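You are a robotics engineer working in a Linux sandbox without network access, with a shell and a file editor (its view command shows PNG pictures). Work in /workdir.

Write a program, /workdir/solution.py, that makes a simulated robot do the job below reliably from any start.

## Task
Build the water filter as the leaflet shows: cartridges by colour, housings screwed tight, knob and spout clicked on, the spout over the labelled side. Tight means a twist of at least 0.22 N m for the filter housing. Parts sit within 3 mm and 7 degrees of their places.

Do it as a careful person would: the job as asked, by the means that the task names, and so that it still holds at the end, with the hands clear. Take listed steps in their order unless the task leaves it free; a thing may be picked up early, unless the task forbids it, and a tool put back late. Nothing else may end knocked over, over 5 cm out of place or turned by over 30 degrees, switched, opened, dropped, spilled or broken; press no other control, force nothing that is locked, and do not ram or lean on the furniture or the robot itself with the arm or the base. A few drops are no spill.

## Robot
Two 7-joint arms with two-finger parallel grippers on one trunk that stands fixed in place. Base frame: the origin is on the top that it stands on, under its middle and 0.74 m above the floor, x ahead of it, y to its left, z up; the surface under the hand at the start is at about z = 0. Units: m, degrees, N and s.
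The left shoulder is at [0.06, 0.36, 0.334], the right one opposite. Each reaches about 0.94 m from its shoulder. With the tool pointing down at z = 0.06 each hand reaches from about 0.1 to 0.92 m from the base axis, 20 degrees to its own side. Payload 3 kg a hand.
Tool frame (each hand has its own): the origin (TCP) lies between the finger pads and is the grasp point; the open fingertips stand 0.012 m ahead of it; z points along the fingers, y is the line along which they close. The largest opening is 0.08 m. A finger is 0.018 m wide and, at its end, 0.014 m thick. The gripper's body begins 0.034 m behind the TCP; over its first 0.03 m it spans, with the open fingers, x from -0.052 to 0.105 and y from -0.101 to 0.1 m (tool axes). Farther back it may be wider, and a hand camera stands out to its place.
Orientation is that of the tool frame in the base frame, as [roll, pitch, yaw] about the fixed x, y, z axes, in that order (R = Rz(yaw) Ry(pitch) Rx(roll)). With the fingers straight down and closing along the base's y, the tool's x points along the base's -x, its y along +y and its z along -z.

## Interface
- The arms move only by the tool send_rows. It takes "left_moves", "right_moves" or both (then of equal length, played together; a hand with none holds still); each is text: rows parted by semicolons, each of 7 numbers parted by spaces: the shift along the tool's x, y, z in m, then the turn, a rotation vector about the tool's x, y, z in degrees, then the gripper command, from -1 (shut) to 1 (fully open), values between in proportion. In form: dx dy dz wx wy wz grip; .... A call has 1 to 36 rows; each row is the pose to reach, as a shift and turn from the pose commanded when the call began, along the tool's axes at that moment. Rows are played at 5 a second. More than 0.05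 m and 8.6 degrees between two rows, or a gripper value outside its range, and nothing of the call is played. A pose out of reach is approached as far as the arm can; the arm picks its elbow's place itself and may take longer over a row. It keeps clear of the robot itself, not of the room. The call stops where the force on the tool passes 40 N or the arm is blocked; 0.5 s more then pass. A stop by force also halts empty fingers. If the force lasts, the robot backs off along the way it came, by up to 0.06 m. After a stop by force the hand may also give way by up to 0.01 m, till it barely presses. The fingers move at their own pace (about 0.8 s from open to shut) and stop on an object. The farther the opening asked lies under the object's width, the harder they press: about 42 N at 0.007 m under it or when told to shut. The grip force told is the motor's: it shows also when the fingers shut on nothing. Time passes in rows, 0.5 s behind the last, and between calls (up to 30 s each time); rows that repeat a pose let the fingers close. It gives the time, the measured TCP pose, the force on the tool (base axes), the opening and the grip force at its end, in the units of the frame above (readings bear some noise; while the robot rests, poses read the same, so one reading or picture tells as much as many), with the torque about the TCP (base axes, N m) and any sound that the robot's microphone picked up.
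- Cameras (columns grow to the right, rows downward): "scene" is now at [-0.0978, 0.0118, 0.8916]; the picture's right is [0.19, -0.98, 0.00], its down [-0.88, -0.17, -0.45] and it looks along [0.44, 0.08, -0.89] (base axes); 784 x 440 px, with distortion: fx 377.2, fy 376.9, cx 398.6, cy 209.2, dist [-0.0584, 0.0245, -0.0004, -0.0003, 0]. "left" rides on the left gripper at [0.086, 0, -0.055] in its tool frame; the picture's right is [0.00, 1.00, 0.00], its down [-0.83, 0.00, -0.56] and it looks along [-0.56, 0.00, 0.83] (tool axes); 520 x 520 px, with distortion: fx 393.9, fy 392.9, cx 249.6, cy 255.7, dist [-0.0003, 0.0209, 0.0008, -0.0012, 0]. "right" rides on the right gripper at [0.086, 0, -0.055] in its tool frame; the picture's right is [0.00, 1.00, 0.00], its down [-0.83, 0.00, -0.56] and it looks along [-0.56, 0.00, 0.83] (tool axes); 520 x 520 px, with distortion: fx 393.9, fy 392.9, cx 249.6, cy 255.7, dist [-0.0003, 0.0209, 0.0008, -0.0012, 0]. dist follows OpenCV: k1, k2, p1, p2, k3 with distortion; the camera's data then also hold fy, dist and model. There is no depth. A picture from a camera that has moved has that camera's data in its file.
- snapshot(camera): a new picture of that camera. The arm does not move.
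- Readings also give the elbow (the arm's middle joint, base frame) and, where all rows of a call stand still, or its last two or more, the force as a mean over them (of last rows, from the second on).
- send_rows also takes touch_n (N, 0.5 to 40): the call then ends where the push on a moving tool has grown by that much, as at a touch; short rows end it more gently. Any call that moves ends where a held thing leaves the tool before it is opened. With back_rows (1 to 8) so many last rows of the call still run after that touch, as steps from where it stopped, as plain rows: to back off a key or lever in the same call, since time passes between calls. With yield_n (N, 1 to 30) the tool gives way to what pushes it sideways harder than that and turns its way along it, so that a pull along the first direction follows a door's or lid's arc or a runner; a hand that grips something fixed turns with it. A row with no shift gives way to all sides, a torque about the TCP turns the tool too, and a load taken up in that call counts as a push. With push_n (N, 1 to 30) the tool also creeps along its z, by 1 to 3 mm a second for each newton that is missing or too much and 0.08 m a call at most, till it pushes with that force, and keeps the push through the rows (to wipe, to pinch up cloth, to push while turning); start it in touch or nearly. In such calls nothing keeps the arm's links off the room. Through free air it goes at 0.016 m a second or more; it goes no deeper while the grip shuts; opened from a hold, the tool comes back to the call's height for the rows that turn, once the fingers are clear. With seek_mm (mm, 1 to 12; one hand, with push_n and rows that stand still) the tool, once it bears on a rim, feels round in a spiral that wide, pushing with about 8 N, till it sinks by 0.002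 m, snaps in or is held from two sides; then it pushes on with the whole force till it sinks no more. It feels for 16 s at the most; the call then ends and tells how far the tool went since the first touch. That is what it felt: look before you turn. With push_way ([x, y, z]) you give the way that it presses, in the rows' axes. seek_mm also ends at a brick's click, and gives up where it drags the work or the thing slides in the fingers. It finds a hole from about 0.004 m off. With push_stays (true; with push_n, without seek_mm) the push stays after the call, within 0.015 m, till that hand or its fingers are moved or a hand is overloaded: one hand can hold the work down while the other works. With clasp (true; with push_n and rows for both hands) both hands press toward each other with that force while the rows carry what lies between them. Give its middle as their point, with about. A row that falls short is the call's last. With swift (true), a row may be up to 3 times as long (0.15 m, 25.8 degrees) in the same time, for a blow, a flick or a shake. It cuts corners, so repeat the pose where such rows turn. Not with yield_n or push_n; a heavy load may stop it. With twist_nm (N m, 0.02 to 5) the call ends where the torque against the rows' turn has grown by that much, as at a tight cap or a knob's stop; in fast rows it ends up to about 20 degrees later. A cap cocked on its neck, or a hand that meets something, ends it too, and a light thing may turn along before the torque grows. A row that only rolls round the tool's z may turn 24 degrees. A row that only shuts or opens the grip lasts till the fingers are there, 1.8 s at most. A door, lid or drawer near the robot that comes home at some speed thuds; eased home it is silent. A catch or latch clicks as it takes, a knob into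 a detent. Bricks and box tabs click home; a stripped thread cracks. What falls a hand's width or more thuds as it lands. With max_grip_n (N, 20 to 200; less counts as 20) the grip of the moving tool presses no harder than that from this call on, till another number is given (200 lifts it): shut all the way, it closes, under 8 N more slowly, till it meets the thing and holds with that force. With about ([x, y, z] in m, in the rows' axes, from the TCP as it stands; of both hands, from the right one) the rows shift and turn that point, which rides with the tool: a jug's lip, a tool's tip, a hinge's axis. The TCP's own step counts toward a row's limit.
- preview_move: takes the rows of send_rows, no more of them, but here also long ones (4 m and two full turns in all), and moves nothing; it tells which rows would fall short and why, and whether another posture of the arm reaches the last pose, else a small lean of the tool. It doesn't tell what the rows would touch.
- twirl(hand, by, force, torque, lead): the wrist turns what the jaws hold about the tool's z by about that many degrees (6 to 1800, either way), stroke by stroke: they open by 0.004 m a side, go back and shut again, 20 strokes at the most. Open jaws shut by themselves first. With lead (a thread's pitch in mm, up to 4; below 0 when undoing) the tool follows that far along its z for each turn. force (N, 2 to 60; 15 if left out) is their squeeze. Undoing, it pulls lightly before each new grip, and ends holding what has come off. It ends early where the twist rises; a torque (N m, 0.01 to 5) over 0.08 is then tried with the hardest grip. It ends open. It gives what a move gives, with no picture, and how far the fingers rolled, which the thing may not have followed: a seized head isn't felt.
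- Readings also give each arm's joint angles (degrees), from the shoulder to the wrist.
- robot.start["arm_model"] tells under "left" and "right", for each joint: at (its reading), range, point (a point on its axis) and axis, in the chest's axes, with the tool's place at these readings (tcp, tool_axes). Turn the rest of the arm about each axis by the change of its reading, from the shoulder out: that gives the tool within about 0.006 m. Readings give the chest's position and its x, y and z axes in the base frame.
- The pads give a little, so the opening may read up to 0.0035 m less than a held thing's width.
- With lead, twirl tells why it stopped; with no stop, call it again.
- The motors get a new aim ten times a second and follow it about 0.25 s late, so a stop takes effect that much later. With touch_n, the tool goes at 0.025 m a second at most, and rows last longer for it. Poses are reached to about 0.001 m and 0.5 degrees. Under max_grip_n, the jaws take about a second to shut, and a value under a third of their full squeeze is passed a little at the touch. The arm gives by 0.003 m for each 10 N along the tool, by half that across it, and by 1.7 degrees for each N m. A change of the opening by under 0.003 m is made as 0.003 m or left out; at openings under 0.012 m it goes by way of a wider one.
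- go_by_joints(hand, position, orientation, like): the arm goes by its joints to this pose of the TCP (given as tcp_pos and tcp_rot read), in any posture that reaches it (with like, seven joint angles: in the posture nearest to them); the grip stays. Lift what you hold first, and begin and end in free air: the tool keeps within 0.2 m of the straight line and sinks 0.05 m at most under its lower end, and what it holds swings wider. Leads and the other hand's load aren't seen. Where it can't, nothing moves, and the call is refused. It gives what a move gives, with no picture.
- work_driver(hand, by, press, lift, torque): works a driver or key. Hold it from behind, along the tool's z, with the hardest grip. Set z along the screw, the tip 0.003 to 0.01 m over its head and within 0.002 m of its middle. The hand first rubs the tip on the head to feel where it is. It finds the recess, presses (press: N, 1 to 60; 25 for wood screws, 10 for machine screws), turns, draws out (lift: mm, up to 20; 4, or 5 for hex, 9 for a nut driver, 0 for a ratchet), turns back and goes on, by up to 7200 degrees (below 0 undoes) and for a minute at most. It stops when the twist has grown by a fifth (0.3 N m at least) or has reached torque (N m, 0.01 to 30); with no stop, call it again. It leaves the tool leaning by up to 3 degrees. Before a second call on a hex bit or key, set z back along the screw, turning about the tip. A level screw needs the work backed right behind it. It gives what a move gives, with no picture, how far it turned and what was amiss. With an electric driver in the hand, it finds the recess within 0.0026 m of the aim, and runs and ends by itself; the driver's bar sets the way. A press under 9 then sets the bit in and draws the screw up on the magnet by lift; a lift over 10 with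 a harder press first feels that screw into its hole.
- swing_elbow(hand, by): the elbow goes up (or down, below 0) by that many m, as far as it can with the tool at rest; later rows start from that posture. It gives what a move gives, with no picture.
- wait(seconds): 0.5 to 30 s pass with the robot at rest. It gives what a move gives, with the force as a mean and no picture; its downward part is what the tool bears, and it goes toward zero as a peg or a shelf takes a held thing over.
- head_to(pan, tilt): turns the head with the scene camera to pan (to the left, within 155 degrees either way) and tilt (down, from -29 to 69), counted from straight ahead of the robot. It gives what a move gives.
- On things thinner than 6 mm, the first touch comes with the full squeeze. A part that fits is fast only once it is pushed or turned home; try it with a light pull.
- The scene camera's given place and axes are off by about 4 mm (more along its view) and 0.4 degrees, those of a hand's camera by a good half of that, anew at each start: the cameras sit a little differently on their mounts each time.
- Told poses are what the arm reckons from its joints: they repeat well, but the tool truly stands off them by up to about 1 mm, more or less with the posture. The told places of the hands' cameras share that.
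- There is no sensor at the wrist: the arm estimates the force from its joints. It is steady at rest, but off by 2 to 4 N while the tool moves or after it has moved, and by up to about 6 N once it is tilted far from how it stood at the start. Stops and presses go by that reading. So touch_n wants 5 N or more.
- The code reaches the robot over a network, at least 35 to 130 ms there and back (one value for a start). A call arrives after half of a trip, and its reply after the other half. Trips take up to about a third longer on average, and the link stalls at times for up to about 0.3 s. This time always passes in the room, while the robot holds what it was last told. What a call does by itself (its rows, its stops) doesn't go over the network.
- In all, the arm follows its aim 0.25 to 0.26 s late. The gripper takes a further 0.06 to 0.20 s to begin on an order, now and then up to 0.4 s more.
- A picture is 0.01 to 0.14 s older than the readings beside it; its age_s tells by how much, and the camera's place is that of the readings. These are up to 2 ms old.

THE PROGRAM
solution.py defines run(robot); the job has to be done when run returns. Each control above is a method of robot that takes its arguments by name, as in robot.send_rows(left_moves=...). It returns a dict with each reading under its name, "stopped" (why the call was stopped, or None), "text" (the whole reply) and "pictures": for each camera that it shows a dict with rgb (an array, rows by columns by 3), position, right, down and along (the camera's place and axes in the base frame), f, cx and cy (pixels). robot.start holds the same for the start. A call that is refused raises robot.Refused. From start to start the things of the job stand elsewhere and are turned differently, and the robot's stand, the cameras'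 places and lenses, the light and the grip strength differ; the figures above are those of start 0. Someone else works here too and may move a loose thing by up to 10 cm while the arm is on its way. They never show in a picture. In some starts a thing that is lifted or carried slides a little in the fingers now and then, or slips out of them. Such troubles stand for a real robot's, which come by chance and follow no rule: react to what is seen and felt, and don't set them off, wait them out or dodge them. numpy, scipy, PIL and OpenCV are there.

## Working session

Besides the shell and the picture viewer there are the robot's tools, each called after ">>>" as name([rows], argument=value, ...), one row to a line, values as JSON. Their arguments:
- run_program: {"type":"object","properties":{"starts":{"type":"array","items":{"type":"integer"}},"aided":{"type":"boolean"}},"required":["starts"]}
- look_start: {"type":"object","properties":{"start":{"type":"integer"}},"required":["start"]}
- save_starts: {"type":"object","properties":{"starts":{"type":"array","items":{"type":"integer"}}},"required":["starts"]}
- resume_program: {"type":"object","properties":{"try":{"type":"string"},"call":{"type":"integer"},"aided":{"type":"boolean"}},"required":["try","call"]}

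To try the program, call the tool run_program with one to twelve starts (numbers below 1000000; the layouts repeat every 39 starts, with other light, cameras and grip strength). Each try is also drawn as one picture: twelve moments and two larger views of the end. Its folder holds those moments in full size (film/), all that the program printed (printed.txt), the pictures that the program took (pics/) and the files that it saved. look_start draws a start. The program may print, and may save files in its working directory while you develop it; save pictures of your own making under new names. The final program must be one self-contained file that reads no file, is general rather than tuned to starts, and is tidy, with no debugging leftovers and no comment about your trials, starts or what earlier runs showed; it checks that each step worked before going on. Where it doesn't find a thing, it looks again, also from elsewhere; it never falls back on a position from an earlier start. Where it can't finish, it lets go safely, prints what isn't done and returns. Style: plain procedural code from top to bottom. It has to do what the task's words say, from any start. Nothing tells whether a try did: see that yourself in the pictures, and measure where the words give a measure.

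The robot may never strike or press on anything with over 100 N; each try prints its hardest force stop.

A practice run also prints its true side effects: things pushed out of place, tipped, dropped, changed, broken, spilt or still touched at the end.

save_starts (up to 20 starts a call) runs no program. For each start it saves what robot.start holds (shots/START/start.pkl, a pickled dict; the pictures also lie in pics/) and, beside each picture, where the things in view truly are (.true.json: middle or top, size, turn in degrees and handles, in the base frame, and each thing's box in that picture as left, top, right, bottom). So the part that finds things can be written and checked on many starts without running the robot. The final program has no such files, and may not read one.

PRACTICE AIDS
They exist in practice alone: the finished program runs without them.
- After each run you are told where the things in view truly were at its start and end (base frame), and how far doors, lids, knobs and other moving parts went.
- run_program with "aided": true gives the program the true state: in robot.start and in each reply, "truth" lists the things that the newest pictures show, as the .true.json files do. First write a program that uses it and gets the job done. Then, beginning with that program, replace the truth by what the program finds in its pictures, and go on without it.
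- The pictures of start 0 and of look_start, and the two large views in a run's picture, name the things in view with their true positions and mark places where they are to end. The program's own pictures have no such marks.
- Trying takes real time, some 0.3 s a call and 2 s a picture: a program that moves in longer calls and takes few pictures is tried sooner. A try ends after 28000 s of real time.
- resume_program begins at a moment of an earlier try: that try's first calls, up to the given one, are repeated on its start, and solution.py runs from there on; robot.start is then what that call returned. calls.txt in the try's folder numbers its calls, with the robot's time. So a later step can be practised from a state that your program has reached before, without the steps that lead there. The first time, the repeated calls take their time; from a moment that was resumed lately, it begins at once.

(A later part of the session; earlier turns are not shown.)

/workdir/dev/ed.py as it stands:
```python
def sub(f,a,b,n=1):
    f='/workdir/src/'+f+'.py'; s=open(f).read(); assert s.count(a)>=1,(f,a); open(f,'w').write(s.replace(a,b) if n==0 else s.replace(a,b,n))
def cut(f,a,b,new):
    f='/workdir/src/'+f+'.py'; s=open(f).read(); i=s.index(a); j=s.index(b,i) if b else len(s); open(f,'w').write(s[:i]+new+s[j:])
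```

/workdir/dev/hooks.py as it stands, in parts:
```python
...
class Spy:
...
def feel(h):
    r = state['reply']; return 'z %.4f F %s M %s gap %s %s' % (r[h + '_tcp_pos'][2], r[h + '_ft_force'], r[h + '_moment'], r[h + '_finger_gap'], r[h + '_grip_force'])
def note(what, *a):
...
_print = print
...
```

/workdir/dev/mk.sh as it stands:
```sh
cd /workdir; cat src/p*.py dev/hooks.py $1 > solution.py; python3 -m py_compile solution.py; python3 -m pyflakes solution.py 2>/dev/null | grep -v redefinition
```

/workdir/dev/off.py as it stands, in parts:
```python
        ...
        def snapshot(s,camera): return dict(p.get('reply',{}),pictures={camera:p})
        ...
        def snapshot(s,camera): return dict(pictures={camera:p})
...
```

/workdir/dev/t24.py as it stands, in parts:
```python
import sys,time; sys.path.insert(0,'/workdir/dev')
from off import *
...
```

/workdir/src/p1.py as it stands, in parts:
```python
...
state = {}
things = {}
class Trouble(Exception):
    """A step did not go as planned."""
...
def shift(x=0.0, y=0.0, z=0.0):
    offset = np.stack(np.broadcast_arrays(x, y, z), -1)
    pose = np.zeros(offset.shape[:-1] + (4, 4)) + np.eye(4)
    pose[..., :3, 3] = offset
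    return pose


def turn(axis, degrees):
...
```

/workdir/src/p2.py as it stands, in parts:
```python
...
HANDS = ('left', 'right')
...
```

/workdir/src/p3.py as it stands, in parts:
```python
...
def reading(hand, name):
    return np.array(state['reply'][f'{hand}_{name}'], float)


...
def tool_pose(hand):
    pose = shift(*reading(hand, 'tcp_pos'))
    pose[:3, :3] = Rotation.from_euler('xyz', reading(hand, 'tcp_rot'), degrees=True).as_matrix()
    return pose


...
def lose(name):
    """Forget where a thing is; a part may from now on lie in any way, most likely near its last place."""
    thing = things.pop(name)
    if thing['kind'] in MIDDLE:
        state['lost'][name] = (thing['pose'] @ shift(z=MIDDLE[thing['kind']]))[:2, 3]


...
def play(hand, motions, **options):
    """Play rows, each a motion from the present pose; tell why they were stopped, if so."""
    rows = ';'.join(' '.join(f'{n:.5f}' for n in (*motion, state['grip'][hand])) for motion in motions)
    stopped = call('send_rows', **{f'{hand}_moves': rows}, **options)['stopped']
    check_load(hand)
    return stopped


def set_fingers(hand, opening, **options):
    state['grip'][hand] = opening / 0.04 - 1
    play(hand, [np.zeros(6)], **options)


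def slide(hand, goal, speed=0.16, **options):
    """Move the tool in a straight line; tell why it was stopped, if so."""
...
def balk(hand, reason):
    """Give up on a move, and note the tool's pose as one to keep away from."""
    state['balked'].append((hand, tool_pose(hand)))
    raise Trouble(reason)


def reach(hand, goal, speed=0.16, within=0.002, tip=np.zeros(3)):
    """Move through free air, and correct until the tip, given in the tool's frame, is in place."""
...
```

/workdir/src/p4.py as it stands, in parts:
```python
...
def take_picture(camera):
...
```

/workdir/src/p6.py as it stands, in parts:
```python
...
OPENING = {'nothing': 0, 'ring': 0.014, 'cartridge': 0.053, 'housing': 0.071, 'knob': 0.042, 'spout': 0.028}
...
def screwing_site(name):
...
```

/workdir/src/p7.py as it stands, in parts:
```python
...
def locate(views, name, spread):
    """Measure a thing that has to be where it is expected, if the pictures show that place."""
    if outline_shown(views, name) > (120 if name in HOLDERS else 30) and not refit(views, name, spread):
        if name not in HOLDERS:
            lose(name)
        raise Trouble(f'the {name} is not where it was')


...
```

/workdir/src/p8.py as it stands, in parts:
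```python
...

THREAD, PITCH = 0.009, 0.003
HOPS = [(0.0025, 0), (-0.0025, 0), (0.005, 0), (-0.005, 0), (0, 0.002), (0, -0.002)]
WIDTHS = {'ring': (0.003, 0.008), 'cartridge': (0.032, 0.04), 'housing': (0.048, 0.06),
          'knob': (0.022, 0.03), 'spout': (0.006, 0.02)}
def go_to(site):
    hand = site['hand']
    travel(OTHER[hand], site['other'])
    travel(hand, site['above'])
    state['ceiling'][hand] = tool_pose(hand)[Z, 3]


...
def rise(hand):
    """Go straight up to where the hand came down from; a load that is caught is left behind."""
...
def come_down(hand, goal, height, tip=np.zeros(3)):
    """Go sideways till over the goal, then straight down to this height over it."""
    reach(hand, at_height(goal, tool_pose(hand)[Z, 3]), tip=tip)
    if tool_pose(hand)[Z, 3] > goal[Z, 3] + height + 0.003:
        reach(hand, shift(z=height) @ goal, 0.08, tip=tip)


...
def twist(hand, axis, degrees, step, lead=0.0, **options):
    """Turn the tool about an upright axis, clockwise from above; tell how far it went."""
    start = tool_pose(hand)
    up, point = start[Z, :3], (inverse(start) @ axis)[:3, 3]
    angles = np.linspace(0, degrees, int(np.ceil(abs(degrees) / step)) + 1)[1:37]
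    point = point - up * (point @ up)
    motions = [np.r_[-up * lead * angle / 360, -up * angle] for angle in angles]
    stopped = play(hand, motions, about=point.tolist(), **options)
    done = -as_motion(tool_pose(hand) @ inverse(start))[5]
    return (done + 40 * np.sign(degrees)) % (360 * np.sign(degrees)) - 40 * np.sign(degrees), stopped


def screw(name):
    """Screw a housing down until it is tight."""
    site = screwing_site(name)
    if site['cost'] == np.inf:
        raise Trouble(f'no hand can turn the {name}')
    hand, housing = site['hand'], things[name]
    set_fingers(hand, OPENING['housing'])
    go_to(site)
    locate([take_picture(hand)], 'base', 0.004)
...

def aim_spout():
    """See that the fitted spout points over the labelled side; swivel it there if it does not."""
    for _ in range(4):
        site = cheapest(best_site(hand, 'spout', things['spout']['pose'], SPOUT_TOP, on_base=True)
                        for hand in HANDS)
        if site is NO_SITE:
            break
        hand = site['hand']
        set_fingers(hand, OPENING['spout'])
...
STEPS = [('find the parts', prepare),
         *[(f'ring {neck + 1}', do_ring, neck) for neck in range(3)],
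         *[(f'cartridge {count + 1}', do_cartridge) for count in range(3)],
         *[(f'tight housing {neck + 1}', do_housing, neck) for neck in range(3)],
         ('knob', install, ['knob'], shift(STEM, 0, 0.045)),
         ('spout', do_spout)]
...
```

```bash
cd /workdir; grep -v 041_ /tmp/t30.txt | cut -c1-110 | awk 'NR%2==0'; for s in 216 217 219; do echo == $s; grep "SITE.*housing.*0.042\|twist\|fitted hous\|fit base" runs/041_start$s/log.txt | grep -B1 -A0 "twist\|SITE" | cut -c1-190 | sed -n '/twist/,$p' | awk -v s=$s '{a[NR]=$0} END{for(i=1;i<=NR;i++) print a[i]}' > /tmp/l$s.txt; done; tail -12 /tmp/l216.txt; echo; head -9 /tmp/l217.txt; echo; sed -n 10,24p /tmp/l219.txt
```

```text
026_start55 r true 1088.0 sum 1087.0 Mz [0.04, -0.06, 0.65] maxF 8 q4 142 q6 34 dq7 1.0 
026_start56 l true 1088.0 sum 1087.0 Mz [0.15, -0.04, 0.77] maxF 10 q4 143 q6 33 dq7 -2.0 
026_start56 r true 1088.0 sum 1086.0 Mz [-0.17, -0.21, 0.42] maxF 8 q4 147 q6 32 dq7 2.0 
026_start57 l true 1088.0 sum 1088.0 Mz [0.1, -0.21, 0.61] maxF 5 q4 150 q6 32 dq7 -2.0 
026_start59 r true 1089.0 sum 1088.0 Mz [0.19, -0.25, 0.84] maxF 6 q4 116 q6 42 dq7 2.0 
026_start59 r true 1088.0 sum 1086.0 Mz [0.04, -0.04, 0.69] maxF 7 q4 150 q6 31 dq7 2.0 
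026_start61 l true 1089.0 sum 1094.0 Mz [0.06, -0.09, 0.88] maxF 9 q4 159 q6 30 dq7 -2.0 
026_start62 r true 1090.0 sum 1089.0 Mz [0.13, 0.15, 0.51] maxF 5 q4 159 q6 30 dq7 2.0 
026_start62 l true 1088.0 sum 1088.0 Mz [0.04, -0.08, 0.74] maxF 11 q4 161 q6 31 dq7 -2.0 
026_start63 r true 1088.0 sum 1087.0 Mz [-0.09, -0.61, 0.52] maxF 4 q4 130 q6 37 dq7 1.0 
026_start64 r true 1089.0 sum 1088.0 Mz [0.15, -0.15, 0.76] maxF 5 q4 131 q6 36 dq7 0.0 
026_start64 r true 1090.0 sum 1089.0 Mz [0.07, -0.42, 0.68] maxF 5 q4 157 q6 30 dq7 1.0 
026_start65 r true 1088.0 sum 1091.0 Mz [0.01, -0.28, 0.64] maxF 7 q4 125 q6 39 dq7 1.0 
026_start66 r true 1087.0 sum 1085.0 Mz [-0.05, -0.19, 0.48] maxF 5 q4 108 q6 45 dq7 2.0 
026_start66 l true 1087.0 sum 1085.0 Mz [-0.09, -0.46, 0.6] maxF 7 q4 152 q6 31 dq7 -1.0 
030_start106 l true 1089.0 sum 1089.0 Mz [0.04, -0.27, 0.62] maxF 4 q4 166 q6 32 dq7 -1.0 
030_start107 r true 1088.0 sum 1089.0 Mz [0.1, -0.35, 0.42] maxF 5 q4 132 q6 38 dq7 1.0 
030_start107 r true 1088.0 sum 1086.0 Mz [-0.06, -0.16, 0.52] maxF 6 q4 161 q6 30 dq7 1.0 
030_start108 l true 1088.0 sum 1088.0 Mz [0.09, -0.16, 0.65] maxF 11 q4 163 q6 30 dq7 -1.0 
030_start109 l true 1089.0 sum 1087.0 Mz [0.05, -0.1, 0.71] maxF 11 q4 134 q6 36 dq7 -1.0 
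030_start109 l true 1089.0 sum 1087.0 Mz [0.1, -0.21, 0.73] maxF 7 q4 165 q6 30 dq7 -1.0 
030_start110 r true 1088.0 sum 1087.0 Mz [0.21, 0.12, 0.85] maxF 8 q4 144 q6 33 dq7 1.0 
030_start111 r true 1086.0 sum 1083.0 Mz [0.07, -0.02, 0.52] maxF 5 q4 164 q6 30 dq7 1.0 
030_start111 r true 1088.0 sum 1085.0 Mz [-0.07, 0.0, 0.62] maxF 4 q4 137 q6 34 dq7 2.0 
030_start112 r true 1089.0 sum 1088.0 Mz [-0.08, -0.26, 0.39] maxF 5 q4 153 q6 31 dq7 1.0 
030_start113 r true 1089.0 sum 1092.0 Mz [0.2, -0.16, 0.78] maxF 6 q4 134 q6 36 dq7 2.0 
030_start113 r true 1089.0 sum 1088.0 Mz [0.04, -0.26, 0.58] maxF 7 q4 158 q6 30 dq7 1.0 
030_start114 r true 1088.0 sum 1088.0 Mz [-0.02, -0.2, 0.66] maxF 1 q4 169 q6 30 dq7 1.0 
030_start115 r true 1088.0 sum 1087.0 Mz [0.04, -0.09, 0.64] maxF 2 q4 136 q6 36 dq7 1.0 
030_start115 r true 1086.0 sum 1084.0 Mz [-0.17, -0.1, -0.03] maxF 3 q4 163 q6 29 dq7 2.0 
032_start202 r true 1087.0 sum 1084.0 Mz [-0.01, 0.1, 0.67] maxF 3 q4 140 q6 34 dq7 2.0 
032_start203 l true 1088.0 sum 1086.0 Mz [-0.05, -0.36, 0.44] maxF 6 q4 159 q6 30 dq7 -2.0 
032_start203 r true 1088.0 sum 1086.0 Mz [-0.02, 0.07, 0.31] maxF 8 q4 133 q6 36 dq7 2.0 
032_start208 r true 1089.0 sum 1087.0 Mz [0.09, -0.08, 0.55] maxF 3 q4 142 q6 33 dq7 1.0 
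== 216
== 217
== 219
358 t546 twist 0 sum 1088 more z 0.1607 F [-2.5, -1.1, 1.4] M [-0.07, -0.21, 0.59] gap 0.0557 20.3 [ 63.   7.   1. 139.  -0.  34.  44.]
395 t605 SITE left housing 2 cost 0.24 lean 0    [ 0.2995 -0.0026  0.042 ] [ 53. -20.   3. 139.   1.  60. -67.] 0.0 0.0
--
407 t619 fitted housing 2 true offset [0.5 0.2 9.0] tilt 0 yaw -17.0
408 t620 SITE left housing 2 cost 0.59 lean 0    [ 0.3006 -0.0022  0.042 ] [ 62. -14.  -5. 145.  -2.  49. -65.] 165.0 120.0
410 t621 fit base | 0.86 err[1.4 -0.1 -32.0] yaw -77.6/-77.0 tilt 0.0/0
418 t634 twist 285 sum 285 None z 0.1672 F [-1.3, 1.5, 0.3] M [0.13, -0.14, -0.15] gap 0.0553 20.3 [  54.   -2.    3.  150.   -0.   32. -186.]
423 t644 twist 285 sum 571 None z 0.1647 F [-7.0, 5.8, 3.0] M [-0.05, 0.16, -0.18] gap 0.0553 20.5 [  47.   -2.   10.  150.    2.   32. -188.]
429 t655 twist 285 sum 856 None z 0.1632 F [-3.0, 1.5, 2.0] M [0.26, -0.06, -0.2] gap 0.0557 20.6 [  43.   -2.   14.  150.    1.   32. -187.]
434 t664 twist 180 sum 1036 None z 0.1616 F [-7.5, 4.3, 2.9] M [-0.14, -0.03, -0.41] gap 0.0553 20.0 [ 38.  -1.  19. 150.   1.  32. -82.]
435 t667 twist 11 sum 1046 stopped in r z 0.1611 F [-3.4, -0.6, -1.0] M [0.02, -0.42, -0.14] gap 0.0553 19.7 [ 38.  -2.  19. 150.   1.  32. -92.]
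436 t668 twist 0 sum 1046 more z 0.1611 F [-3.2, 0.1, -0.2] M [-0.02, -0.15, -0.14] gap 0.0553 20.2 [ 38.  -2.  19. 150.   1.  32. -95.]

276 t452 twist 315 sum 315 None z 0.1678 F [-5.7, -3.7, 1.3] M [-0.22, 0.23, -0.05] gap 0.0548 25.2 [ 40. -18.  23. 165.  12.  32. 102.]
281 t463 twist 315 sum 630 None z 0.1645 F [-1.1, 1.3, 0.0] M [-0.09, -0.16, -0.06] gap 0.0548 23.1 [ 39. -17.  24. 165.  13.  31. 101.]
286 t473 twist 315 sum 945 None z 0.1628 F [-8.1, -4.5, 3.1] M [-0.34, 0.18, 0.0] gap 0.0548 25.6 [ 39. -17.  24. 165.  13.  31. 101.]
291 t482 twist 90 sum 1035 None z 0.1614 F [-6.9, -9.8, 3.1] M [0.03, 0.19, 0.01] gap 0.0548 22.8 [  70.  -16.  -11.  165.   -7.   30. -110.]
292 t490 twist 72 sum 1107 None z 0.1608 F [-6.7, -13.4, 4.1] M [-0.33, 0.0, -0.05] gap 0.0548 23.4 [ 61. -15.  -1. 165.  -1.  30. -42.]
293 t496 twist 44 sum 1152 stopped in r z 0.1603 F [0.3, 0.3, -1.9] M [-0.55, -0.47, 0.03] gap 0.0548 23.0 [ 54. -15.   7. 165.   4.  30.  -1.]
294 t497 twist 0 sum 1152 more z 0.1603 F [-0.1, -1.1, -1.0] M [-0.16, -0.01, 0.13] gap 0.0548 22.9 [ 54. -15.   7. 165.   4.  30.   2.]
333 t564 SITE left housing 1 cost 0.26 lean 0    [0.2414 0.0255 0.042 ] [ 62. -30.  -1. 148.  -0.  62. -18.] 0.0 0.0
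--

--
373 t639 fitted housing 3 true offset [-0.5 -0.1 9.0] tilt 0 yaw -18.0
374 t641 SITE right housing 3 cost 0.60 lean 0    [0.2885 0.1268 0.042 ] [ 68.   3.  -3. 126.   0.  51. -29.] 165.0 135.0
376 t642 fit base | 0.96 err[0.3 -0.3 -32.0] yaw -100.9/-101.0 tilt 0.0/0
383 t654 twist 301 sum 301 None z 0.1675 F [-1.5, 0.5, 0.6] M [-0.02, 0.32, 0.2] gap 0.0552 23.8 [ 70.  12.  -5. 130.   2.  38. 106.]
388 t665 twist 300 sum 601 None z 0.1654 F [0.1, 4.0, 0.6] M [-0.23, 0.56, 0.1] gap 0.0552 24.1 [ 66.  12.  -1. 130.   1.  38. 106.]
393 t676 twist 300 sum 901 None z 0.1628 F [3.0, 1.1, -0.1] M [-0.11, 0.55, 0.15] gap 0.0557 24.4 [ 63.  13.   2. 129.  -1.  38. 107.]
399 t686 twist 134 sum 1035 None z 0.1603 F [-1.3, -4.0, -0.5] M [0.17, 0.17, 0.01] gap 0.055 24.0 [ 41.  14.  23. 130.  -9.  38. -54.]
400 t691 twist 20 sum 1055 stopped in r z 0.1601 F [1.5, -1.0, 0.3] M [0.03, 0.56, 0.32] gap 0.055 23.6 [ 44.  14.  21. 130.  -8.  38. -34.]
401 t693 twist 0 sum 1055 more z 0.1601 F [0.2, -0.7, 3.3] M [0.03, 0.7, 0.39] gap 0.055 24.4 [ 44.  14.  20. 130.  -8.  38. -32.]
438 t757 SITE left housing 1 cost 0.25 lean 0    [0.2727 0.0434 0.042 ] [ 55. -30.   1. 148.   0.  62. -30.] 0.0 0.0
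--
451 t772 fitted housing 1 true offset [-0.3 -0.7 9.0] tilt 0 yaw 63.0
452 t774 SITE left housing 1 cost 0.57 lean 0    [0.2722 0.0425 0.042 ] [ 56. -24.   1. 154.   0.  49. -30.] 135.0 165.0
454 t775 fit base | 0.92 err[0.3 -0.8 -32.0] yaw -101.2/-101.0 tilt 0.0/0
```

```bash
cd /workdir; cat > dev/x8.py <<'EOF'

def run(robot):
    robot = Spy(robot)
    state.update(robot=robot, reply=robot.start, sounds=[], grip={'left': -1, 'right': -1}, load=None)
    hand = min(HANDS, key=lambda h: tool_pose(h)[Z, 3])
    axis = shift(*tool_pose(hand)[:2, 3])
    def true():
        t = robot.snapshot(camera='scene').get('truth') or []
        t = [x for x in t if 'housing' in x['name'] and np.hypot(*(np.array(x['centre'][:2]) - axis[:2, 3])) < 0.03]
        return t and t[0]['yaw']
    total = 0
    for i in range(26):
        done, stopped = twist(hand, axis, 3, 1)
        total += done
        _print(i, '%.1f %.1f' % (done, total), stopped, feel(hand), state['sounds'], true() if i % 2 else '')
EOF
sh dev/mk.sh dev/x8.py; sed -n 430,440p runs/041_start216/calls.txt | cut -c1-150
```

```text
430 659.5 s send_rows
431 660.3 s send_rows
432 662.2 s send_rows
433 664.3 s send_rows
434 666.7 s send_rows
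435 667.8 s send_rows
436 669.2 s send_rows
437 671.0 s send_rows
438 672.8 s send_rows
439 675.3 s go_by_joints
440 675.5 s snapshot
```

>>> resume_program(try="041_start216", call=436, aided=true)

```text
start 216: the program ran to its end; ended at 708 s after 39 calls; force stops 0; side effects: wf housing0 is still touched; picture: runs/042_start216/film.png
truly, at the start (base frame, m): filter base middle [0.292, 0.032, 0.032], turned -77.0 degrees; sealing ring middle [0.46, 0.145, 0.023], turned -90.0 degrees; sediment cartridge middle [0.461, 0.402, 0.056], turned 22.0 degrees; sealing ring middle [0.46, 0.058, 0.023], turned -90.0 degrees; carbon cartridge middle [0.299, 0.355, 0.056], turned 4.0 degrees; sealing ring middle [0.46, -0.029, 0.023], turned -90.0 degrees; mineral cartridge middle [0.36, 0.279, 0.056], turned 156.0 degrees; filter housing middle [0.249, -0.238, 0.028], turned 143.0 degrees; filter housing middle [0.307, -0.414, 0.028], turned 72.0 degrees; filter housing middle [0.447, -0.275, 0.028], turned 25.0 degrees; valve knob middle [0.432, 0.255, 0.01], turned -152.0 degrees; filter spout middle [0.47, -0.127, 0.095], turned 0.0 degrees; filter leaflet middle [0.639, 0.044, 0.133], turned -96.0 degrees; ribbed parts board middle [0.46, 0.035, 0.016], turned -90.0 degrees
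truly, at the end (base frame, m): filter base middle [0.292, 0.031, 0.032], turned -78.0 degrees; sealing ring middle [0.299, -0.002, 0.039], turned -94.0 degrees; sediment cartridge middle [0.263, 0.163, 0.093], turned 34.0 degrees; sealing ring middle [0.281, 0.08, 0.039], turned -64.0 degrees; filter housing middle [0.281, 0.08, 0.107], turned -72.0 degrees; filter housing middle [0.263, 0.163, 0.107], turned -115.0 degrees; valve knob middle [0.432, 0.255, 0.01], turned -152.0 degrees; filter spout middle [0.47, -0.127, 0.095], turned 0.0 degrees; ribbed parts board middle [0.46, 0.035, 0.016], turned -90.0 degrees; filter leaflet middle [0.639, 0.044, 0.133], turned -96.0 degrees
0 2.7 2.7 None z 0.1615 F [0.2, -3.6, -0.6] M [0.13, 0.22, 0.19] gap 0.0547 15.7 [] 
1 2.2 4.9 None z 0.1615 F [-0.3, -7.2, -0.9] M [0.34, 0.06, 0.48] gap 0.0547 20.3 [] -26.0
2 2.6 7.5 None z 0.1615 F [0.7, -6.9, -0.8] M [0.2, -0.01, 0.78] gap 0.0549 20.9 [] 
3 2.9 10.4 None z 0.1615 F [2.0, -6.6, -0.9] M [-0.08, 0.06, 0.69] gap 0.0553 21.7 [] -28.0
4 3.4 13.8 None z 0.1616 F [0.2, -6.9, -0.4] M [-0.13, 0.23, 0.38] gap 0.0557 20.4 [] 
5 3.1 16.9 None z 0.1617 F [1.8, -6.4, 0.1] M [0.16, 0.11, 0.4] gap 0.0557 20.3 [] -28.0
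6 2.8 19.7 None z 0.1618 F [2.4, -5.1, -0.3] M [0.19, -0.16, 0.52] gap 0.0557 20.2 [] 
7 3.3 23.0 None z 0.1619 F [2.9, -5.0, 2.0] M [0.05, -0.01, 0.23] gap 0.0557 19.7 [] -29.0
8 3.4 26.4 None z 0.1618 F [-0.2, -5.4, 1.0] M [-0.13, -0.02, 0.23] gap 0.0553 18.9 [] 
9 2.9 29.3 None z 0.1619 F [0.1, -5.9, 0.4] M [0.06, -0.1, 0.27] gap 0.0547 18.1 [] -29.0
10 2.2 31.5 None z 0.1618 F [2.2, -5.1, 2.0] M [-0.51, 0.48, 0.49] gap 0.0549 20.5 [] 
11 2.6 34.1 None z 0.1617 F [0.6, -6.7, 0.9] M [0.03, -0.13, 0.8] gap 0.0553 21.2 [] -29.0
12 4.1 38.2 None z 0.1618 F [2.2, -5.7, 0.6] M [-0.31, 0.37, 0.21] gap 0.0557 21.0 [] 
13 2.4 40.6 None z 0.1617 F [0.7, -7.0, 0.9] M [0.33, -0.2, 0.63] gap 0.0557 20.0 [] -30.0
14 3.2 43.8 None z 0.1619 F [1.0, -6.2, -0.9] M [0.18, -0.14, 0.48] gap 0.0557 20.7 [] 
15 3.3 47.1 None z 0.1618 F [-0.3, -5.4, -0.7] M [0.22, -0.12, 0.45] gap 0.0555 20.0 [] -30.0
16 3.4 50.5 None z 0.1618 F [0.8, -6.5, -0.2] M [0.41, -0.13, 0.23] gap 0.0553 19.0 [] 
17 3.1 53.6 None z 0.1619 F [-0.1, -1.7, 0.9] M [-0.25, 0.76, -0.17] gap 0.0547 20.0 [] -30.0
18 1.8 55.4 None z 0.1619 F [0.4, -3.1, -0.3] M [0.1, 0.29, 0.79] gap 0.0549 20.6 [] 
19 3.0 58.4 None z 0.1618 F [-2.0, -3.2, 0.3] M [-0.03, -0.02, 0.84] gap 0.0553 22.5 [] -30.0
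20 3.6 62.0 None z 0.1618 F [-3.3, -2.1, 1.5] M [-0.2, 0.16, 0.47] gap 0.0557 20.4 [] 
21 3.0 65.0 None z 0.1618 F [-0.7, -4.2, 0.1] M [-0.01, -0.07, 0.52] gap 0.0557 20.2 [] []
22 3.1 68.1 None z 0.1619 F [-0.5, -4.9, 0.1] M [0.09, -0.08, 0.47] gap 0.0557 20.6 [] 
23 3.0 71.1 None z 0.1617 F [-1.1, -3.7, 0.4] M [0.02, -0.06, 0.49] gap 0.0555 19.8 [] []
24 3.7 74.8 None z 0.1616 F [-0.7, -3.4, 2.0] M [0.07, -0.38, 0.08] gap 0.0551 18.1 [] 
25 2.6 77.4 None z 0.1616 F [-0.8, -4.9, 0.9] M [-0.03, -0.17, 0.49] gap 0.0547 20.2 [] []
```

```bash
cd /workdir; cat > /tmp/e3.py <<'EOF'
import sys; sys.path.insert(0,'/workdir/dev')
from ed import *
cut('p8','def screw(name)','def aim_spout','''def release(hand, opening):
    """Open the fingers; gives the force and the torque that they bore.

    The estimates are off after each move but steady at rest, so that their drop is a true measure.
    """
    before = np.array([reading(hand, 'ft_force'), reading(hand, 'moment')])
    set_fingers(hand, opening)
    return before - [reading(hand, 'ft_force'), reading(hand, 'moment')]


def screw(name):
    """Screw a housing down until it is tight; the grip is so light that it slips before harm is done."""
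    site = screwing_site(name)
    if site['cost'] == np.inf:
        raise Trouble(f'no hand can turn the {name}')
    hand, housing = site['hand'], things[name]
    set_fingers(hand, OPENING['housing'])
    go_to(site)
    locate([take_picture(hand)], 'base', 0.004)
    housing.setdefault('turned', 0)
    step = 24 if site['hold'][Z, Z] < -0.99 else 8
    span = min(site['back'] + site['ahead'], 315, 36 * step)
    axis, first = housing['pose'], min(site['back'], span)

    def grip_pose(angle):
        return axis @ shift(z=max(THREAD - PITCH * housing['turned'] / 360, 0)) @ turn(Z, angle) @ site['grip']

    come_down(hand, grip_pose(0), 0.03)
    if slide(hand, grip_pose(0), 0.025, touch_n=8):
        balk(hand, f'the fingers did not get down to the {name}')
    stroke = first
    for _ in range(25):
        twist(hand, axis, -stroke, step)
        reach(hand, grip_pose(first), within=0.001)
        set_fingers(hand, 0, max_grip_n=25)
        if not WIDTHS['housing'][0] < reading(hand, 'finger_gap') < WIDTHS['housing'][1]:
            set_fingers(hand, OPENING['housing'])
            lose(name)
            raise Trouble(f'the {name} is not on its neck')
        stroke, left = 0, 360 * THREAD / PITCH - housing['turned']
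        if left > 55:
            stroke += twist(hand, axis, min(span, left - 45), step, PITCH, twist_nm=0.7)
        down = left - stroke <= 55 and span - stroke > 10
        if down:
            stroke += twist(hand, axis, min(span - stroke, 72), 2, PITCH, twist_nm=0.4)
            note('twist', hand, name, stroke, state['reply']['stopped'])
            stroke += twist(hand, axis, 4, 1)
        housing['turned'] += stroke
        note('twist', hand, name, stroke, 'more' if down else '')
        force, torque = release(hand, OPENING['housing'])
        note('borne', hand, down, force.round(1), torque.round(2))
        if down and torque[Z] > TIGHT:
            return rise(hand)
        axis = shift(*0.00012 * force[:2]) @ axis
    raise Trouble(f'the {name} does not get tight')


''')
sub('p8','''    stopped = play(hand, motions, about=point.tolist(), **options)
''','''    play(hand, motions, about=point.tolist(), **options)
''')
sub('p8',"- 40 * np.sign(degrees), stopped","- 40 * np.sign(degrees)")
sub('p8',"THREAD, PITCH = 0.009, 0.003\n","THREAD, PITCH = 0.009, 0.003\nTIGHT = 0.33\n")
EOF
python3 /tmp/e3.py; sed -n '/^def twist/,/^def release/p' src/p8.py; cat > dev/x9.py <<'EOF'

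STEPS[1:] = STEPS[1:4] + STEPS[7:10]
EOF
sh dev/mk.sh dev/x9.py
```

```text
def twist(hand, axis, degrees, step, lead=0.0, **options):
    """Turn the tool about an upright axis, clockwise from above; tell how far it went."""
    start = tool_pose(hand)
    up, point = start[Z, :3], (inverse(start) @ axis)[:3, 3]
    angles = np.linspace(0, degrees, int(np.ceil(abs(degrees) / step)) + 1)[1:37]
    point = point - up * (point @ up)
    motions = [np.r_[-up * lead * angle / 360, -up * angle] for angle in angles]
    play(hand, motions, about=point.tolist(), **options)
    done = -as_motion(tool_pose(hand) @ inverse(start))[5]
    return (done + 40 * np.sign(degrees)) % (360 * np.sign(degrees)) - 40 * np.sign(degrees)


def release(hand, opening):
```

>>> run_program(starts=[214,216,217,219], aided=true)

```text
start 214: the program ran to its end; ended at 857 s after 480 calls; force stops 0; side effects: none; picture: runs/043_start214/film.png
truly, at the start (base frame, m): filter base middle [0.256, 0.098, 0.032], turned -77.0 degrees; sealing ring middle [0.47, 0.2, 0.023], turned -90.0 degrees; sediment cartridge middle [0.303, 0.431, 0.056], turned -78.0 degrees; sealing ring middle [0.47, 0.113, 0.023], turned -90.0 degrees; carbon cartridge middle [0.453, 0.548, 0.056], turned 87.0 degrees; sealing ring middle [0.47, 0.026, 0.023], turned -90.0 degrees; mineral cartridge middle [0.392, 0.328, 0.056], turned -175.0 degrees; filter housing middle [0.185, -0.237, 0.028], turned -91.0 degrees; filter housing middle [0.322, -0.338, 0.028], turned -177.0 degrees; filter housing middle [0.319, -0.21, 0.028], turned 13.0 degrees; valve knob middle [0.381, 0.202, 0.01], turned -96.0 degrees; filter spout middle [0.479, -0.072, 0.095], turned 0.0 degrees; filter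 leaflet middle [0.648, -0.018, 0.133], turned -86.0 degrees; ribbed parts board middle [0.47, 0.09, 0.016], turned -90.0 degrees
truly, at the end (base frame, m): filter base middle [0.255, 0.098, 0.032], turned -78.0 degrees; sealing ring middle [0.227, 0.229, 0.04], turned -51.0 degrees; sediment cartridge middle [0.303, 0.431, 0.056], turned -78.0 degrees; sealing ring middle [0.243, 0.147, 0.04], turned -77.0 degrees; carbon cartridge middle [0.453, 0.548, 0.056], turned 87.0 degrees; sealing ring middle [0.262, 0.064, 0.039], turned -53.0 degrees; mineral cartridge middle [0.392, 0.328, 0.056], turned -175.0 degrees; filter housing middle [0.244, 0.147, 0.107], turned -98.0 degrees; filter housing middle [0.226, 0.23, 0.107], turned 123.0 degrees; filter housing middle [0.263, 0.064, 0.107], turned 100.0 degrees; valve knob middle [0.381, 0.202, 0.01], turned -96.0 degrees; filter spout middle [0.481, -0.069, 0.095], turned 2.0 degrees; lid middle [0.69, -0.69, 0.283], turned -90.0 degrees
Trouble: the housing 2 left the fingers
The filter is built.
calls 480 time 857.1 cpu 158

start 216: the program ran to its end; ended at 569 s after 353 calls; force stops 0; side effects: none; picture: runs/043_start216/film.png
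truly, at the start (base frame, m): filter base middle [0.292, 0.032, 0.032], turned -77.0 degrees; sealing ring middle [0.46, 0.145, 0.023], turned -90.0 degrees; sediment cartridge middle [0.461, 0.402, 0.056], turned 22.0 degrees; sealing ring middle [0.46, 0.058, 0.023], turned -90.0 degrees; carbon cartridge middle [0.299, 0.355, 0.056], turned 4.0 degrees; sealing ring middle [0.46, -0.029, 0.023], turned -90.0 degrees; mineral cartridge middle [0.36, 0.279, 0.056], turned 156.0 degrees; filter housing middle [0.249, -0.238, 0.028], turned 143.0 degrees; filter housing middle [0.307, -0.414, 0.028], turned 72.0 degrees; filter housing middle [0.447, -0.275, 0.028], turned 25.0 degrees; valve knob middle [0.432, 0.255, 0.01], turned -152.0 degrees; filter spout middle [0.47, -0.127, 0.095], turned 0.0 degrees; filter leaflet middle [0.639, 0.044, 0.133], turned -96.0 degrees; ribbed parts board middle [0.46, 0.035, 0.016], turned -90.0 degrees
truly, at the end (base frame, m): filter base middle [0.293, 0.032, 0.032], turned -77.0 degrees; sealing ring middle [0.3, -0.002, 0.04], turned -91.0 degrees; sediment cartridge middle [0.461, 0.402, 0.056], turned 22.0 degrees; carbon cartridge middle [0.299, 0.355, 0.056], turned 4.0 degrees; mineral cartridge middle [0.36, 0.279, 0.056], turned 156.0 degrees; filter housing middle [0.3, -0.002, 0.107], turned -10.0 degrees; filter housing middle [0.282, 0.081, 0.107], turned -69.0 degrees; filter housing middle [0.263, 0.164, 0.107], turned -114.0 degrees; valve knob middle [0.432, 0.255, 0.01], turned -152.0 degrees; filter spout middle [0.47, -0.127, 0.095], turned 0.0 degrees
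The filter is built.
calls 353 time 568.5 cpu 44

start 217: the program ran to its end; ended at 731 s after 403 calls; force stops 0; side effects: none; picture: runs/043_start217/film.png
truly, at the start (base frame, m): filter base middle [0.245, 0.075, 0.032], turned 85.0 degrees; sealing ring middle [0.439, 0.135, 0.023], turned -95.0 degrees; sediment cartridge middle [0.314, 0.377, 0.056], turned -146.0 degrees; sealing ring middle [0.432, 0.048, 0.023], turned -95.0 degrees; carbon cartridge middle [0.387, 0.465, 0.056], turned -80.0 degrees; sealing ring middle [0.425, -0.039, 0.023], turned -95.0 degrees; mineral cartridge middle [0.381, 0.265, 0.056], turned -175.0 degrees; filter housing middle [0.244, -0.241, 0.028], turned -85.0 degrees; filter housing middle [0.352, -0.373, 0.028], turned -70.0 degrees; filter housing middle [0.496, -0.276, 0.028], turned 126.0 degrees; valve knob middle [0.382, 0.358, 0.01], turned 5.0 degrees; filter spout middle [0.426, -0.137, 0.095], turned -5.0 degrees; filter leaflet middle [0.6, 0.043, 0.133], turned -90.0 degrees; ribbed parts board middle [0.43, 0.025, 0.016], turned -95.0 degrees
truly, at the end (base frame, m): filter base middle [0.243, 0.075, 0.032], turned 85.0 degrees; sealing ring middle [0.246, 0.109, 0.039], turned -177.0 degrees; sediment cartridge middle [0.314, 0.377, 0.056], turned -146.0 degrees; sealing ring middle [0.238, 0.025, 0.039], turned -97.0 degrees; carbon cartridge middle [0.387, 0.465, 0.056], turned -80.0 degrees; sealing ring middle [0.23, -0.06, 0.04], turned -101.0 degrees; mineral cartridge middle [0.381, 0.265, 0.056], turned -175.0 degrees; filter housing middle [0.238, 0.025, 0.107], turned -48.0 degrees; filter housing middle [0.23, -0.06, 0.107], turned -120.0 degrees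; filter housing middle [0.246, 0.109, 0.107], turned -176.0 degrees; valve knob middle [0.382, 0.358, 0.01], turned 5.0 degrees; filter spout middle [0.426, -0.137, 0.095], turned -5.0 degrees; lid middle [0.64, -0.74, 0.283], turned -90.0 degrees
Trouble: the ring 1 left the fingers
Trouble: the housing 2 is not where it was
The filter is built.
calls 403 time 730.9 cpu 85

start 219: the program ran to its end; ended at 703 s after 388 calls; force stops 0; side effects: none; picture: runs/043_start219/film.png
truly, at the start (base frame, m): filter base middle [0.278, 0.077, 0.032], turned -101.0 degrees; sealing ring middle [0.45, 0.169, 0.023], turned -86.0 degrees; sediment cartridge middle [0.389, 0.405, 0.056], turned 174.0 degrees; sealing ring middle [0.456, 0.082, 0.023], turned -86.0 degrees; carbon cartridge middle [0.496, 0.516, 0.056], turned 23.0 degrees; sealing ring middle [0.462, -0.005, 0.023], turned -86.0 degrees; mineral cartridge middle [0.229, 0.302, 0.056], turned 71.0 degrees; filter housing middle [0.258, -0.223, 0.065], turned -74.0 degrees; filter housing middle [0.328, -0.371, 0.028], turned 111.0 degrees; filter housing middle [0.493, -0.265, 0.028], turned -55.0 degrees; valve knob middle [0.462, 0.262, 0.01], turned -107.0 degrees; filter spout middle [0.478, -0.102, 0.095], turned 4.0 degrees; filter leaflet middle [0.647, 0.125, 0.133], turned -95.0 degrees; ribbed parts board middle [0.458, 0.059, 0.016], turned -86.0 degrees
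truly, at the end (base frame, m): filter base middle [0.279, 0.078, 0.032], turned -101.0 degrees; sealing ring middle [0.271, 0.044, 0.04], turned -108.0 degrees; sediment cartridge middle [0.389, 0.405, 0.056], turned 174.0 degrees; carbon cartridge middle [0.496, 0.516, 0.056], turned 23.0 degrees; mineral cartridge middle [0.229, 0.302, 0.056], turned 71.0 degrees; filter housing middle [0.288, 0.127, 0.107], turned -29.0 degrees; filter housing middle [0.272, 0.044, 0.107], turned 56.0 degrees; filter housing middle [0.305, 0.211, 0.107], turned -6.0 degrees; valve knob middle [0.462, 0.262, 0.01], turned -107.0 degrees; filter spout middle [0.478, -0.102, 0.095], turned 4.0 degrees; lid middle [0.69, -0.69, 0.283], turned -90.0 degrees
The filter is built.
calls 388 time 702.6 cpu 116
```

```bash
cd /workdir; for s in 214 216 217 219; do echo == $s; grep "fitted hous\|borne\|more" runs/043_start$s/log.txt | sed 's/gap .* \[/[/; s/ z 0.1[0-9]* / /' | cut -c1-130; done
```

```text
== 214
220 t380 fitted housing 1 true offset [-1.7 -0.0 9.0] tilt 0 yaw 131.0
233 t401 borne right False [ 3.1  0.4 -2.4] [-0.05  0.13  0.03]
238 t412 borne right False [-3.   1.4 -0.3] [-0.12 -0.35 -0.04]
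243 t422 borne right False [3.  0.4 0.4] [ 0.   -0.02  0.02]
249 t437 twist 144 sum 1089 more F [0.1, 1.8, 1.2] M [-0.19, 0.0, 0.42] [ 64.  24.  10. 113.  -6.  43. -60.]
250 t438 borne right True [0.1 1.5 1.5] [-0.12  0.    0.5 ]
335 t595 fitted housing 3 true offset [-0.6 0.1 9.0] tilt 0 yaw -89.0
346 t610 borne right False [-1.3 -0.3 -0.6] [-0.02 -0.12 -0.03]
351 t620 borne right False [ 5.4 -0.7  0.5] [ 0.08  0.01 -0.08]
357 t631 borne right False [-1.4  0.3  0.4] [ 0.05  0.04 -0.03]
365 t647 twist 188 sum 1089 more F [0.6, -0.7, 0.5] M [-0.11, -0.39, 0.35] [ 70.  13.  -0. 130.   0.  37.  -9.]
366 t648 borne right True [ 1.5 -1.4  0.3] [-0.04 -0.34  0.43]
448 t801 fitted housing 2 true offset [0.7 0.2 9.0] tilt 0 yaw 109.0
459 t816 borne right False [ 3.4 -0.6  0.4] [0.01 0.1  0.  ]
464 t825 borne right False [-0.4 -0.6  1.3] [ 0.17 -0.16 -0.05]
469 t834 borne right False [2.9 0.9 1. ] [-0.12 -0.02  0.01]
476 t850 twist 234 sum 1089 more F [1.5, -0.6, 0.2] M [-0.1, -0.02, 0.36] [ 46.   4.  18. 143.  -2.  33.  48.]
477 t851 borne right True [ 1.5 -0.1 -0.1] [-0.06 -0.11  0.64]
== 216
172 t263 fitted housing 1 true offset [-1.0 0.2 9.0] tilt 0 yaw -108.0
183 t278 borne right False [-0.4 -0.4  0.1] [ 0.02 -0.04 -0.04]
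188 t288 borne right False [3.6 2.7 1.4] [-0.33  0.12 -0.13]
193 t298 borne right False [-1.1  4.8  0.6] [-0.07 -0.03 -0.02]
199 t315 twist 188 sum 1089 more F [2.5, 0.0, 0.6] M [0.04, 0.36, 0.45] [ 67.  16.   2. 124.  -1.  40.  -9.]
200 t316 borne right True [ 0.6  0.3 -0.4] [-0.04 -0.04  0.43]
245 t380 fitted housing 3 true offset [-0.3 0.2 9.0] tilt 0 yaw -62.0
256 t395 borne right False [ 5.  -0.4 -1. ] [ 0.01 -0.15 -0.1 ]
261 t405 borne right False [-1.9  5.8  0. ] [-0.3  -0.14 -0.03]
266 t415 borne right False [0.8 0.9 0. ] [-0.23  0.19  0.02]
273 t434 twist 233 sum 1088 more F [0.5, -0.8, 2.2] M [0.06, 0.16, 0.49] [ 66.   7.  -3. 139.   0.  34.  43.]
274 t435 borne right True [0.2 0.1 1.6] [-0.01  0.06  0.46]
322 t508 fitted housing 2 true offset [-0.6 0.2 9.0] tilt 0 yaw -2.0
333 t524 borne left False [-6.   8.   2.8] [ 0.14 -0.28 -0.03]
338 t534 borne left False [-3.  -3.  -0.3] [ 0.01 -0.06 -0.06]
343 t544 borne left False [ 0.7 -3.5  0.3] [-0.1   0.1  -0.17]
349 t561 twist 232 sum 1088 more F [2.1, -1.6, 0.4] M [0.21, 0.15, 0.4] [  37.   -2.   20.  150.    1.   31. -133.]
350 t562 borne left True [-0.6 -0.6  0.1] [ 0.2  -0.01  0.54]
== 217
197 t340 fitted housing 3 true offset [2.1 -0.5 9.0] tilt 0 yaw -111.0
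208 t357 borne right False [-4.3 -1.5  0.7] [-0.23  0.2  -0.02]
213 t369 borne right False [ 0.7  4.2 -1.8] [ 0.28 -0.31  0.  ]
218 t379 borne right False [-4.5 -3.4  2.4] [ 0.12 -0.05 -0.05]
224 t394 twist 146 sum 1091 more F [0.3, 0.8, -0.5] M [-0.08, 0.16, 0.64] [ 63. -15.  -4. 165.  -3.  30. -57.]
225 t396 borne right True [ 0.7 -0.2 -0.2] [0.03 0.09 0.51]
275 t479 fitted housing 1 true offset [-0.6 0.8 9.0] tilt 0 yaw -38.0
286 t496 borne left False [ 2.1 -7.4  0.6] [ 0.24 -0.16 -0.06]
291 t506 borne left False [2.9 3.5 0.9] [ 0.   -0.01 -0.02]
296 t516 borne left False [-0.4  3.6  1.5] [-0.04 -0.01 -0.03]
302 t532 twist 189 sum 1089 more F [-2.5, 0.9, 0.4] M [-0.03, -0.24, 0.88] [ 61. -10.   1. 159.  -0.  30. -87.]
303 t533 borne left True [-1.1  1.3 -0.1] [-0.09 -0.08  0.93]
371 t671 fitted housing 2 true offset [-0.5 0.2 9.0] tilt 0 yaw -167.0
383 t688 borne right False [ 3.6 -2.2  1.1] [-0.05 -0.05  0.01]
388 t697 borne right False [ 2.  -1.5 -0.3] [ 0.18 -0.01 -0.03]
393 t708 borne right False [4.1 1.2 0.2] [-0.17  0.23  0.03]
399 t723 twist 188 sum 1089 more F [0.8, 0.0, 0.6] M [-0.2, 0.19, 0.7] [ 54.   9.  14. 136.  -4.  35.  -4.]
400 t724 borne right True [ 0.8 -1.1  1.2] [0.11 0.19 0.76]
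== 219
170 t301 fitted housing 2 true offset [0.1 0.5 9.0] tilt 0 yaw 3.0
181 t318 borne right False [-0.5  0.7  0.6] [ 0.01 -0.01 -0.04]
186 t328 borne right False [-4.4 -1.4  0.2] [ 0.1  -0.05 -0.03]
193 t340 borne right False [ 1.9 -3.6  0. ] [ 0.56 -0.32  0.04]
199 t356 twist 188 sum 1089 more F [2.1, -0.6, -1.4] M [0.25, 0.11, 1.19] [ 65.  25.   2. 111.  -2.  44.  -2.]
200 t357 borne right True [-0.5 -0.3 -0.8] [ 0.   -0.27  1.04]
281 t513 fitted housing 3 true offset [0.4 -0.1 9.0] tilt 0 yaw -19.0
292 t529 borne right False [ 0.3 -0.7  0.1] [-0.02 -0.04 -0.05]
297 t539 borne right False [-0.7  0.1  0.3] [-0.02  0.   -0.01]
302 t549 borne right False [-1.5 -1.4 -0.2] [ 0.64 -0.34  0.02]
308 t565 twist 238 sum 1093 more F [1.9, -0.5, -1.2] M [0.25, 0.17, 0.99] [ 60.  13.   5. 130.  -2.  37.  62.]
309 t566 borne right True [ 0.1 -0.2 -0.2] [-0.02 -0.03  0.62]
358 t644 fitted housing 1 true offset [-0.4 0.4 9.0] tilt 0 yaw 64.0
369 t660 borne left False [ 0.7 -0.7  2.1] [0.07 0.03 0.05]
374 t670 borne left False [-1.3 -0.5  0.1] [ 0.01 -0.01 -0.01]
379 t680 borne left False [-1.3  0.5  0.8] [ 0.2  -0.01 -0.05]
385 t696 twist 189 sum 1089 more F [-0.6, -0.3, -0.4] M [-0.18, -0.05, 0.67] [ 56. -10.   0. 160.   0.  30. -84.]
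386 t697 borne left True [-0.8  0.3  0. ] [-0.02 -0.23  0.75]
```

```bash
cd /workdir; sed -i 's/0.00012 \* force/0.00008 * force/; s/^TIGHT = 0.33/TIGHT = 0.32/' src/p8.py; grep -n "passed\|blocked\|40 N\|force on the tool p" runs/041_start*/log.txt | cut -c1-260; grep -v "find \|fit " runs/041_start214/log.txt | awk '$1>=389 && $1<=426' | cut -c1-230
```

```text
runs/041_start214/log.txt:108:135 t204    >> send_rows ['stopped in row 2 (left hand): the force on the tool passed its limit at 40 N (the readings are from after the stop); the commanded pose is now the measured one']
389 t613 grip right housing 3 z 0.0288 F [0.7, -0.5, -0.3] M [0.03, 0.1, -0.14] gap 0.0566 44.1
390 t616 SITE right housing 3 cost 0.60 lean 135    [ 0.565  -0.42    0.0285] [ -8.  25.   3.  96.  -5. 103.  -4.] 0.0 0.0
392 t619 hold housing 3 0.73 0.56 err[-0.4 1.1 0.7] yaw 180.0/154.0 tilt 90.4/90 change [ 0.6  1.5 -0.3  0.2 -0.2  0. ]
395 t623    >> send_rows ["stopped in row 6 (right hand): the force on the tool changed by as much as was asked; the commanded pose now lies on the row's line, as far along as the tool got"]
396 t625 peek ([0.5, -0.421, 0.029], 90) [ 0.5527 -0.4208  0.0284] z 0.0284 F [-1.2, 0.1, 2.1] M [0.19, -0.25, -0.59] gap 0.0566 43.9 [-8. 46.  2. 97. -5. 82. -3.]
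399 t629 peek ([0.5, -0.416, 0.028], 90) [ 0.5527 -0.4214  0.2437] z 0.2437 F [0.6, 1.1, -0.9] M [0.03, 0.04, -0.47] gap 0.0707 0.1 [ -7.  26.   2.  96.  -4. 103.  -4.]
414 t653 survey [] [('housing 3', [0.563, -0.417, 0.034], 93)]
415 t684 SITE right housing 3 cost 0.30 lean 90    [ 0.5633 -0.4169  0.0336] [ -7. -15.  -1. 150.   0.  42.  -8.] 0.0 0.0
422 t696 down [-0.3 0.2 3.0] z 0.0315 F [-0.2, 0.3, 1.8] M [0.05, -0.03, -0.19] gap 0.0707 0.1
424 t698 grip right housing 3 z 0.0282 F [0.4, 0.4, 0.2] M [-0.02, 0.01, -0.18] gap 0.0524 44.3
425 t698    >> send_rows ['stopped in row 5 (right hand): the held thing left the tool; the commanded pose is now the measured one']
425 t700 PRINT Trouble: the housing 3 left the fingers
```

```bash
cd /workdir; awk '$1>=112 && $1<=150' runs/041_start214/log.txt | cut -c1-230
```

```text
113 t176 hold ring 3 0.75 0.74 err[0.3 -2.6 -3.0] yaw 101.9/-137.0 tilt 7.2/8 change [-4.1  1.3  3.3  4.5  5.5 -0.1]
113 t176 fit base | 0.84 err[2.0 1.3 -32.0] yaw -77.8/-77.0 tilt 0.0/0
116 t180 hold ring 3 0.84 0.87 err[1.1 -1.0 -2.2] yaw 102.1/-137.0 tilt 0.8/2 change [ 2.   0.8 -0.8  0.   0.8  0. ]
116 t180 fit base | 0.48 err[2.1 0.1 -32.0] yaw -77.8/-77.0 tilt 0.0/0
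118 t182 over ring 3 true offset [1.6 1.2 34.5] tilt 1 yaw -137.0
122 t186 fitted ring 3 true offset [0.6 0.2 7.5] tilt 14 yaw -138.0
122 t186 SITE left ring 3 cost 0.26 lean 0    [0.2654 0.0639 0.037 ] [ 56. -24.  -1. 160.  -1.  44. -37.] 0.0 0.0
124 t188 fit base | 0.90 err[3.1 0.5 -32.0] yaw -77.9/-78.0 tilt 0.0/0
124 t188 seat ring 3 tilted 0.91 flat 0.70 err[2.6 0.9 -0.3] yaw -122.8/-138.0 tilt 16.4/14
125 t190 SITE left ring 3 cost 0.28 lean 0    [0.2654 0.0643 0.037 ] [ 57. -24.  -2. 160.  -1.  44.   8.] 0.0 0.0
127 t192 fit base | 0.86 err[2.6 1.3 -32.0] yaw -78.0/-78.0 tilt 0.0/0
130 t198 push left 0.0 z 0.0522 F [0.4, 0.8, 0.4] M [0.04, -0.05, 0.12] gap 0.0798 0.0
131 t200 push left 0.0 z 0.0523 F [-1.7, -3.1, -0.1] M [0.18, 0.06, 0.09] gap 0.0555 2.8
133 t203 push left 22.0 z 0.0767 F [1.4, 0.8, -2.5] M [-0.07, 0.18, 0.0] gap 0.0616 0.0
134 t204 push left 22.0 z 0.0777 F [0.4, -0.4, -0.7] M [0.0, -0.04, 0.14] gap 0.0616 0.0
135 t204    >> send_rows ['stopped in row 2 (left hand): the force on the tool passed its limit at 40 N (the readings are from after the stop); the commanded pose is now the measured one']
135 t206 push left 12.0 z 0.0669 F [-1.1, 0.2, -0.3] M [0.14, -0.13, 0.23] gap 0.0616 0.1
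136 t206 push left 12.0 z 0.0668 F [1.3, 1.6, -1.1] M [-0.04, 0.24, 0.17] gap 0.0616 0.1
137 t208 push left 0.0 z 0.0551 F [1.1, 0.4, -0.1] M [0.03, 0.12, 0.15] gap 0.0616 0.0
138 t210 SITE left ring 3 cost 0.28 lean 0    [0.2654 0.0643 0.037 ] [ 57. -24.  -2. 160.  -1.  44.   8.] 0.0 0.0
140 t211 fit base | 0.85 err[1.9 1.6 -32.0] yaw -77.9/-77.0 tilt 0.0/0
140 t211 seat ring 3 tilted 0.77 flat 0.95 err[0.7 3.0 3.0] yaw -168.1/-138.0 tilt 7.8/0
141 t214 SITE left beige cartridge cost 1.02 lean 25    [0.302  0.4316 0.    ] [ -8. -37.  -4. 153.  -7.  88.  -9.] 0.0 0.0
143 t216 fit beige cartridge | 0.55 err[0.4 0.9 0.0] yaw 0.0/-78.0 tilt 0.0/0
146 t220 fit beige cartridge | 0.67 err[0.8 0.7 0.0] yaw 0.0/-78.0 tilt 0.0/0
148 t224 down [0.5 0.3 2.6] z 0.1026 F [0.3, -0.7, -0.3] M [0.26, 0.11, 0.24] gap 0.0524 0.1
150 t227 grip left beige cartridge z 0.1007 F [1.1, -0.7, 0.3] M [0.27, 0.2, 0.21] gap 0.035 44.3
```

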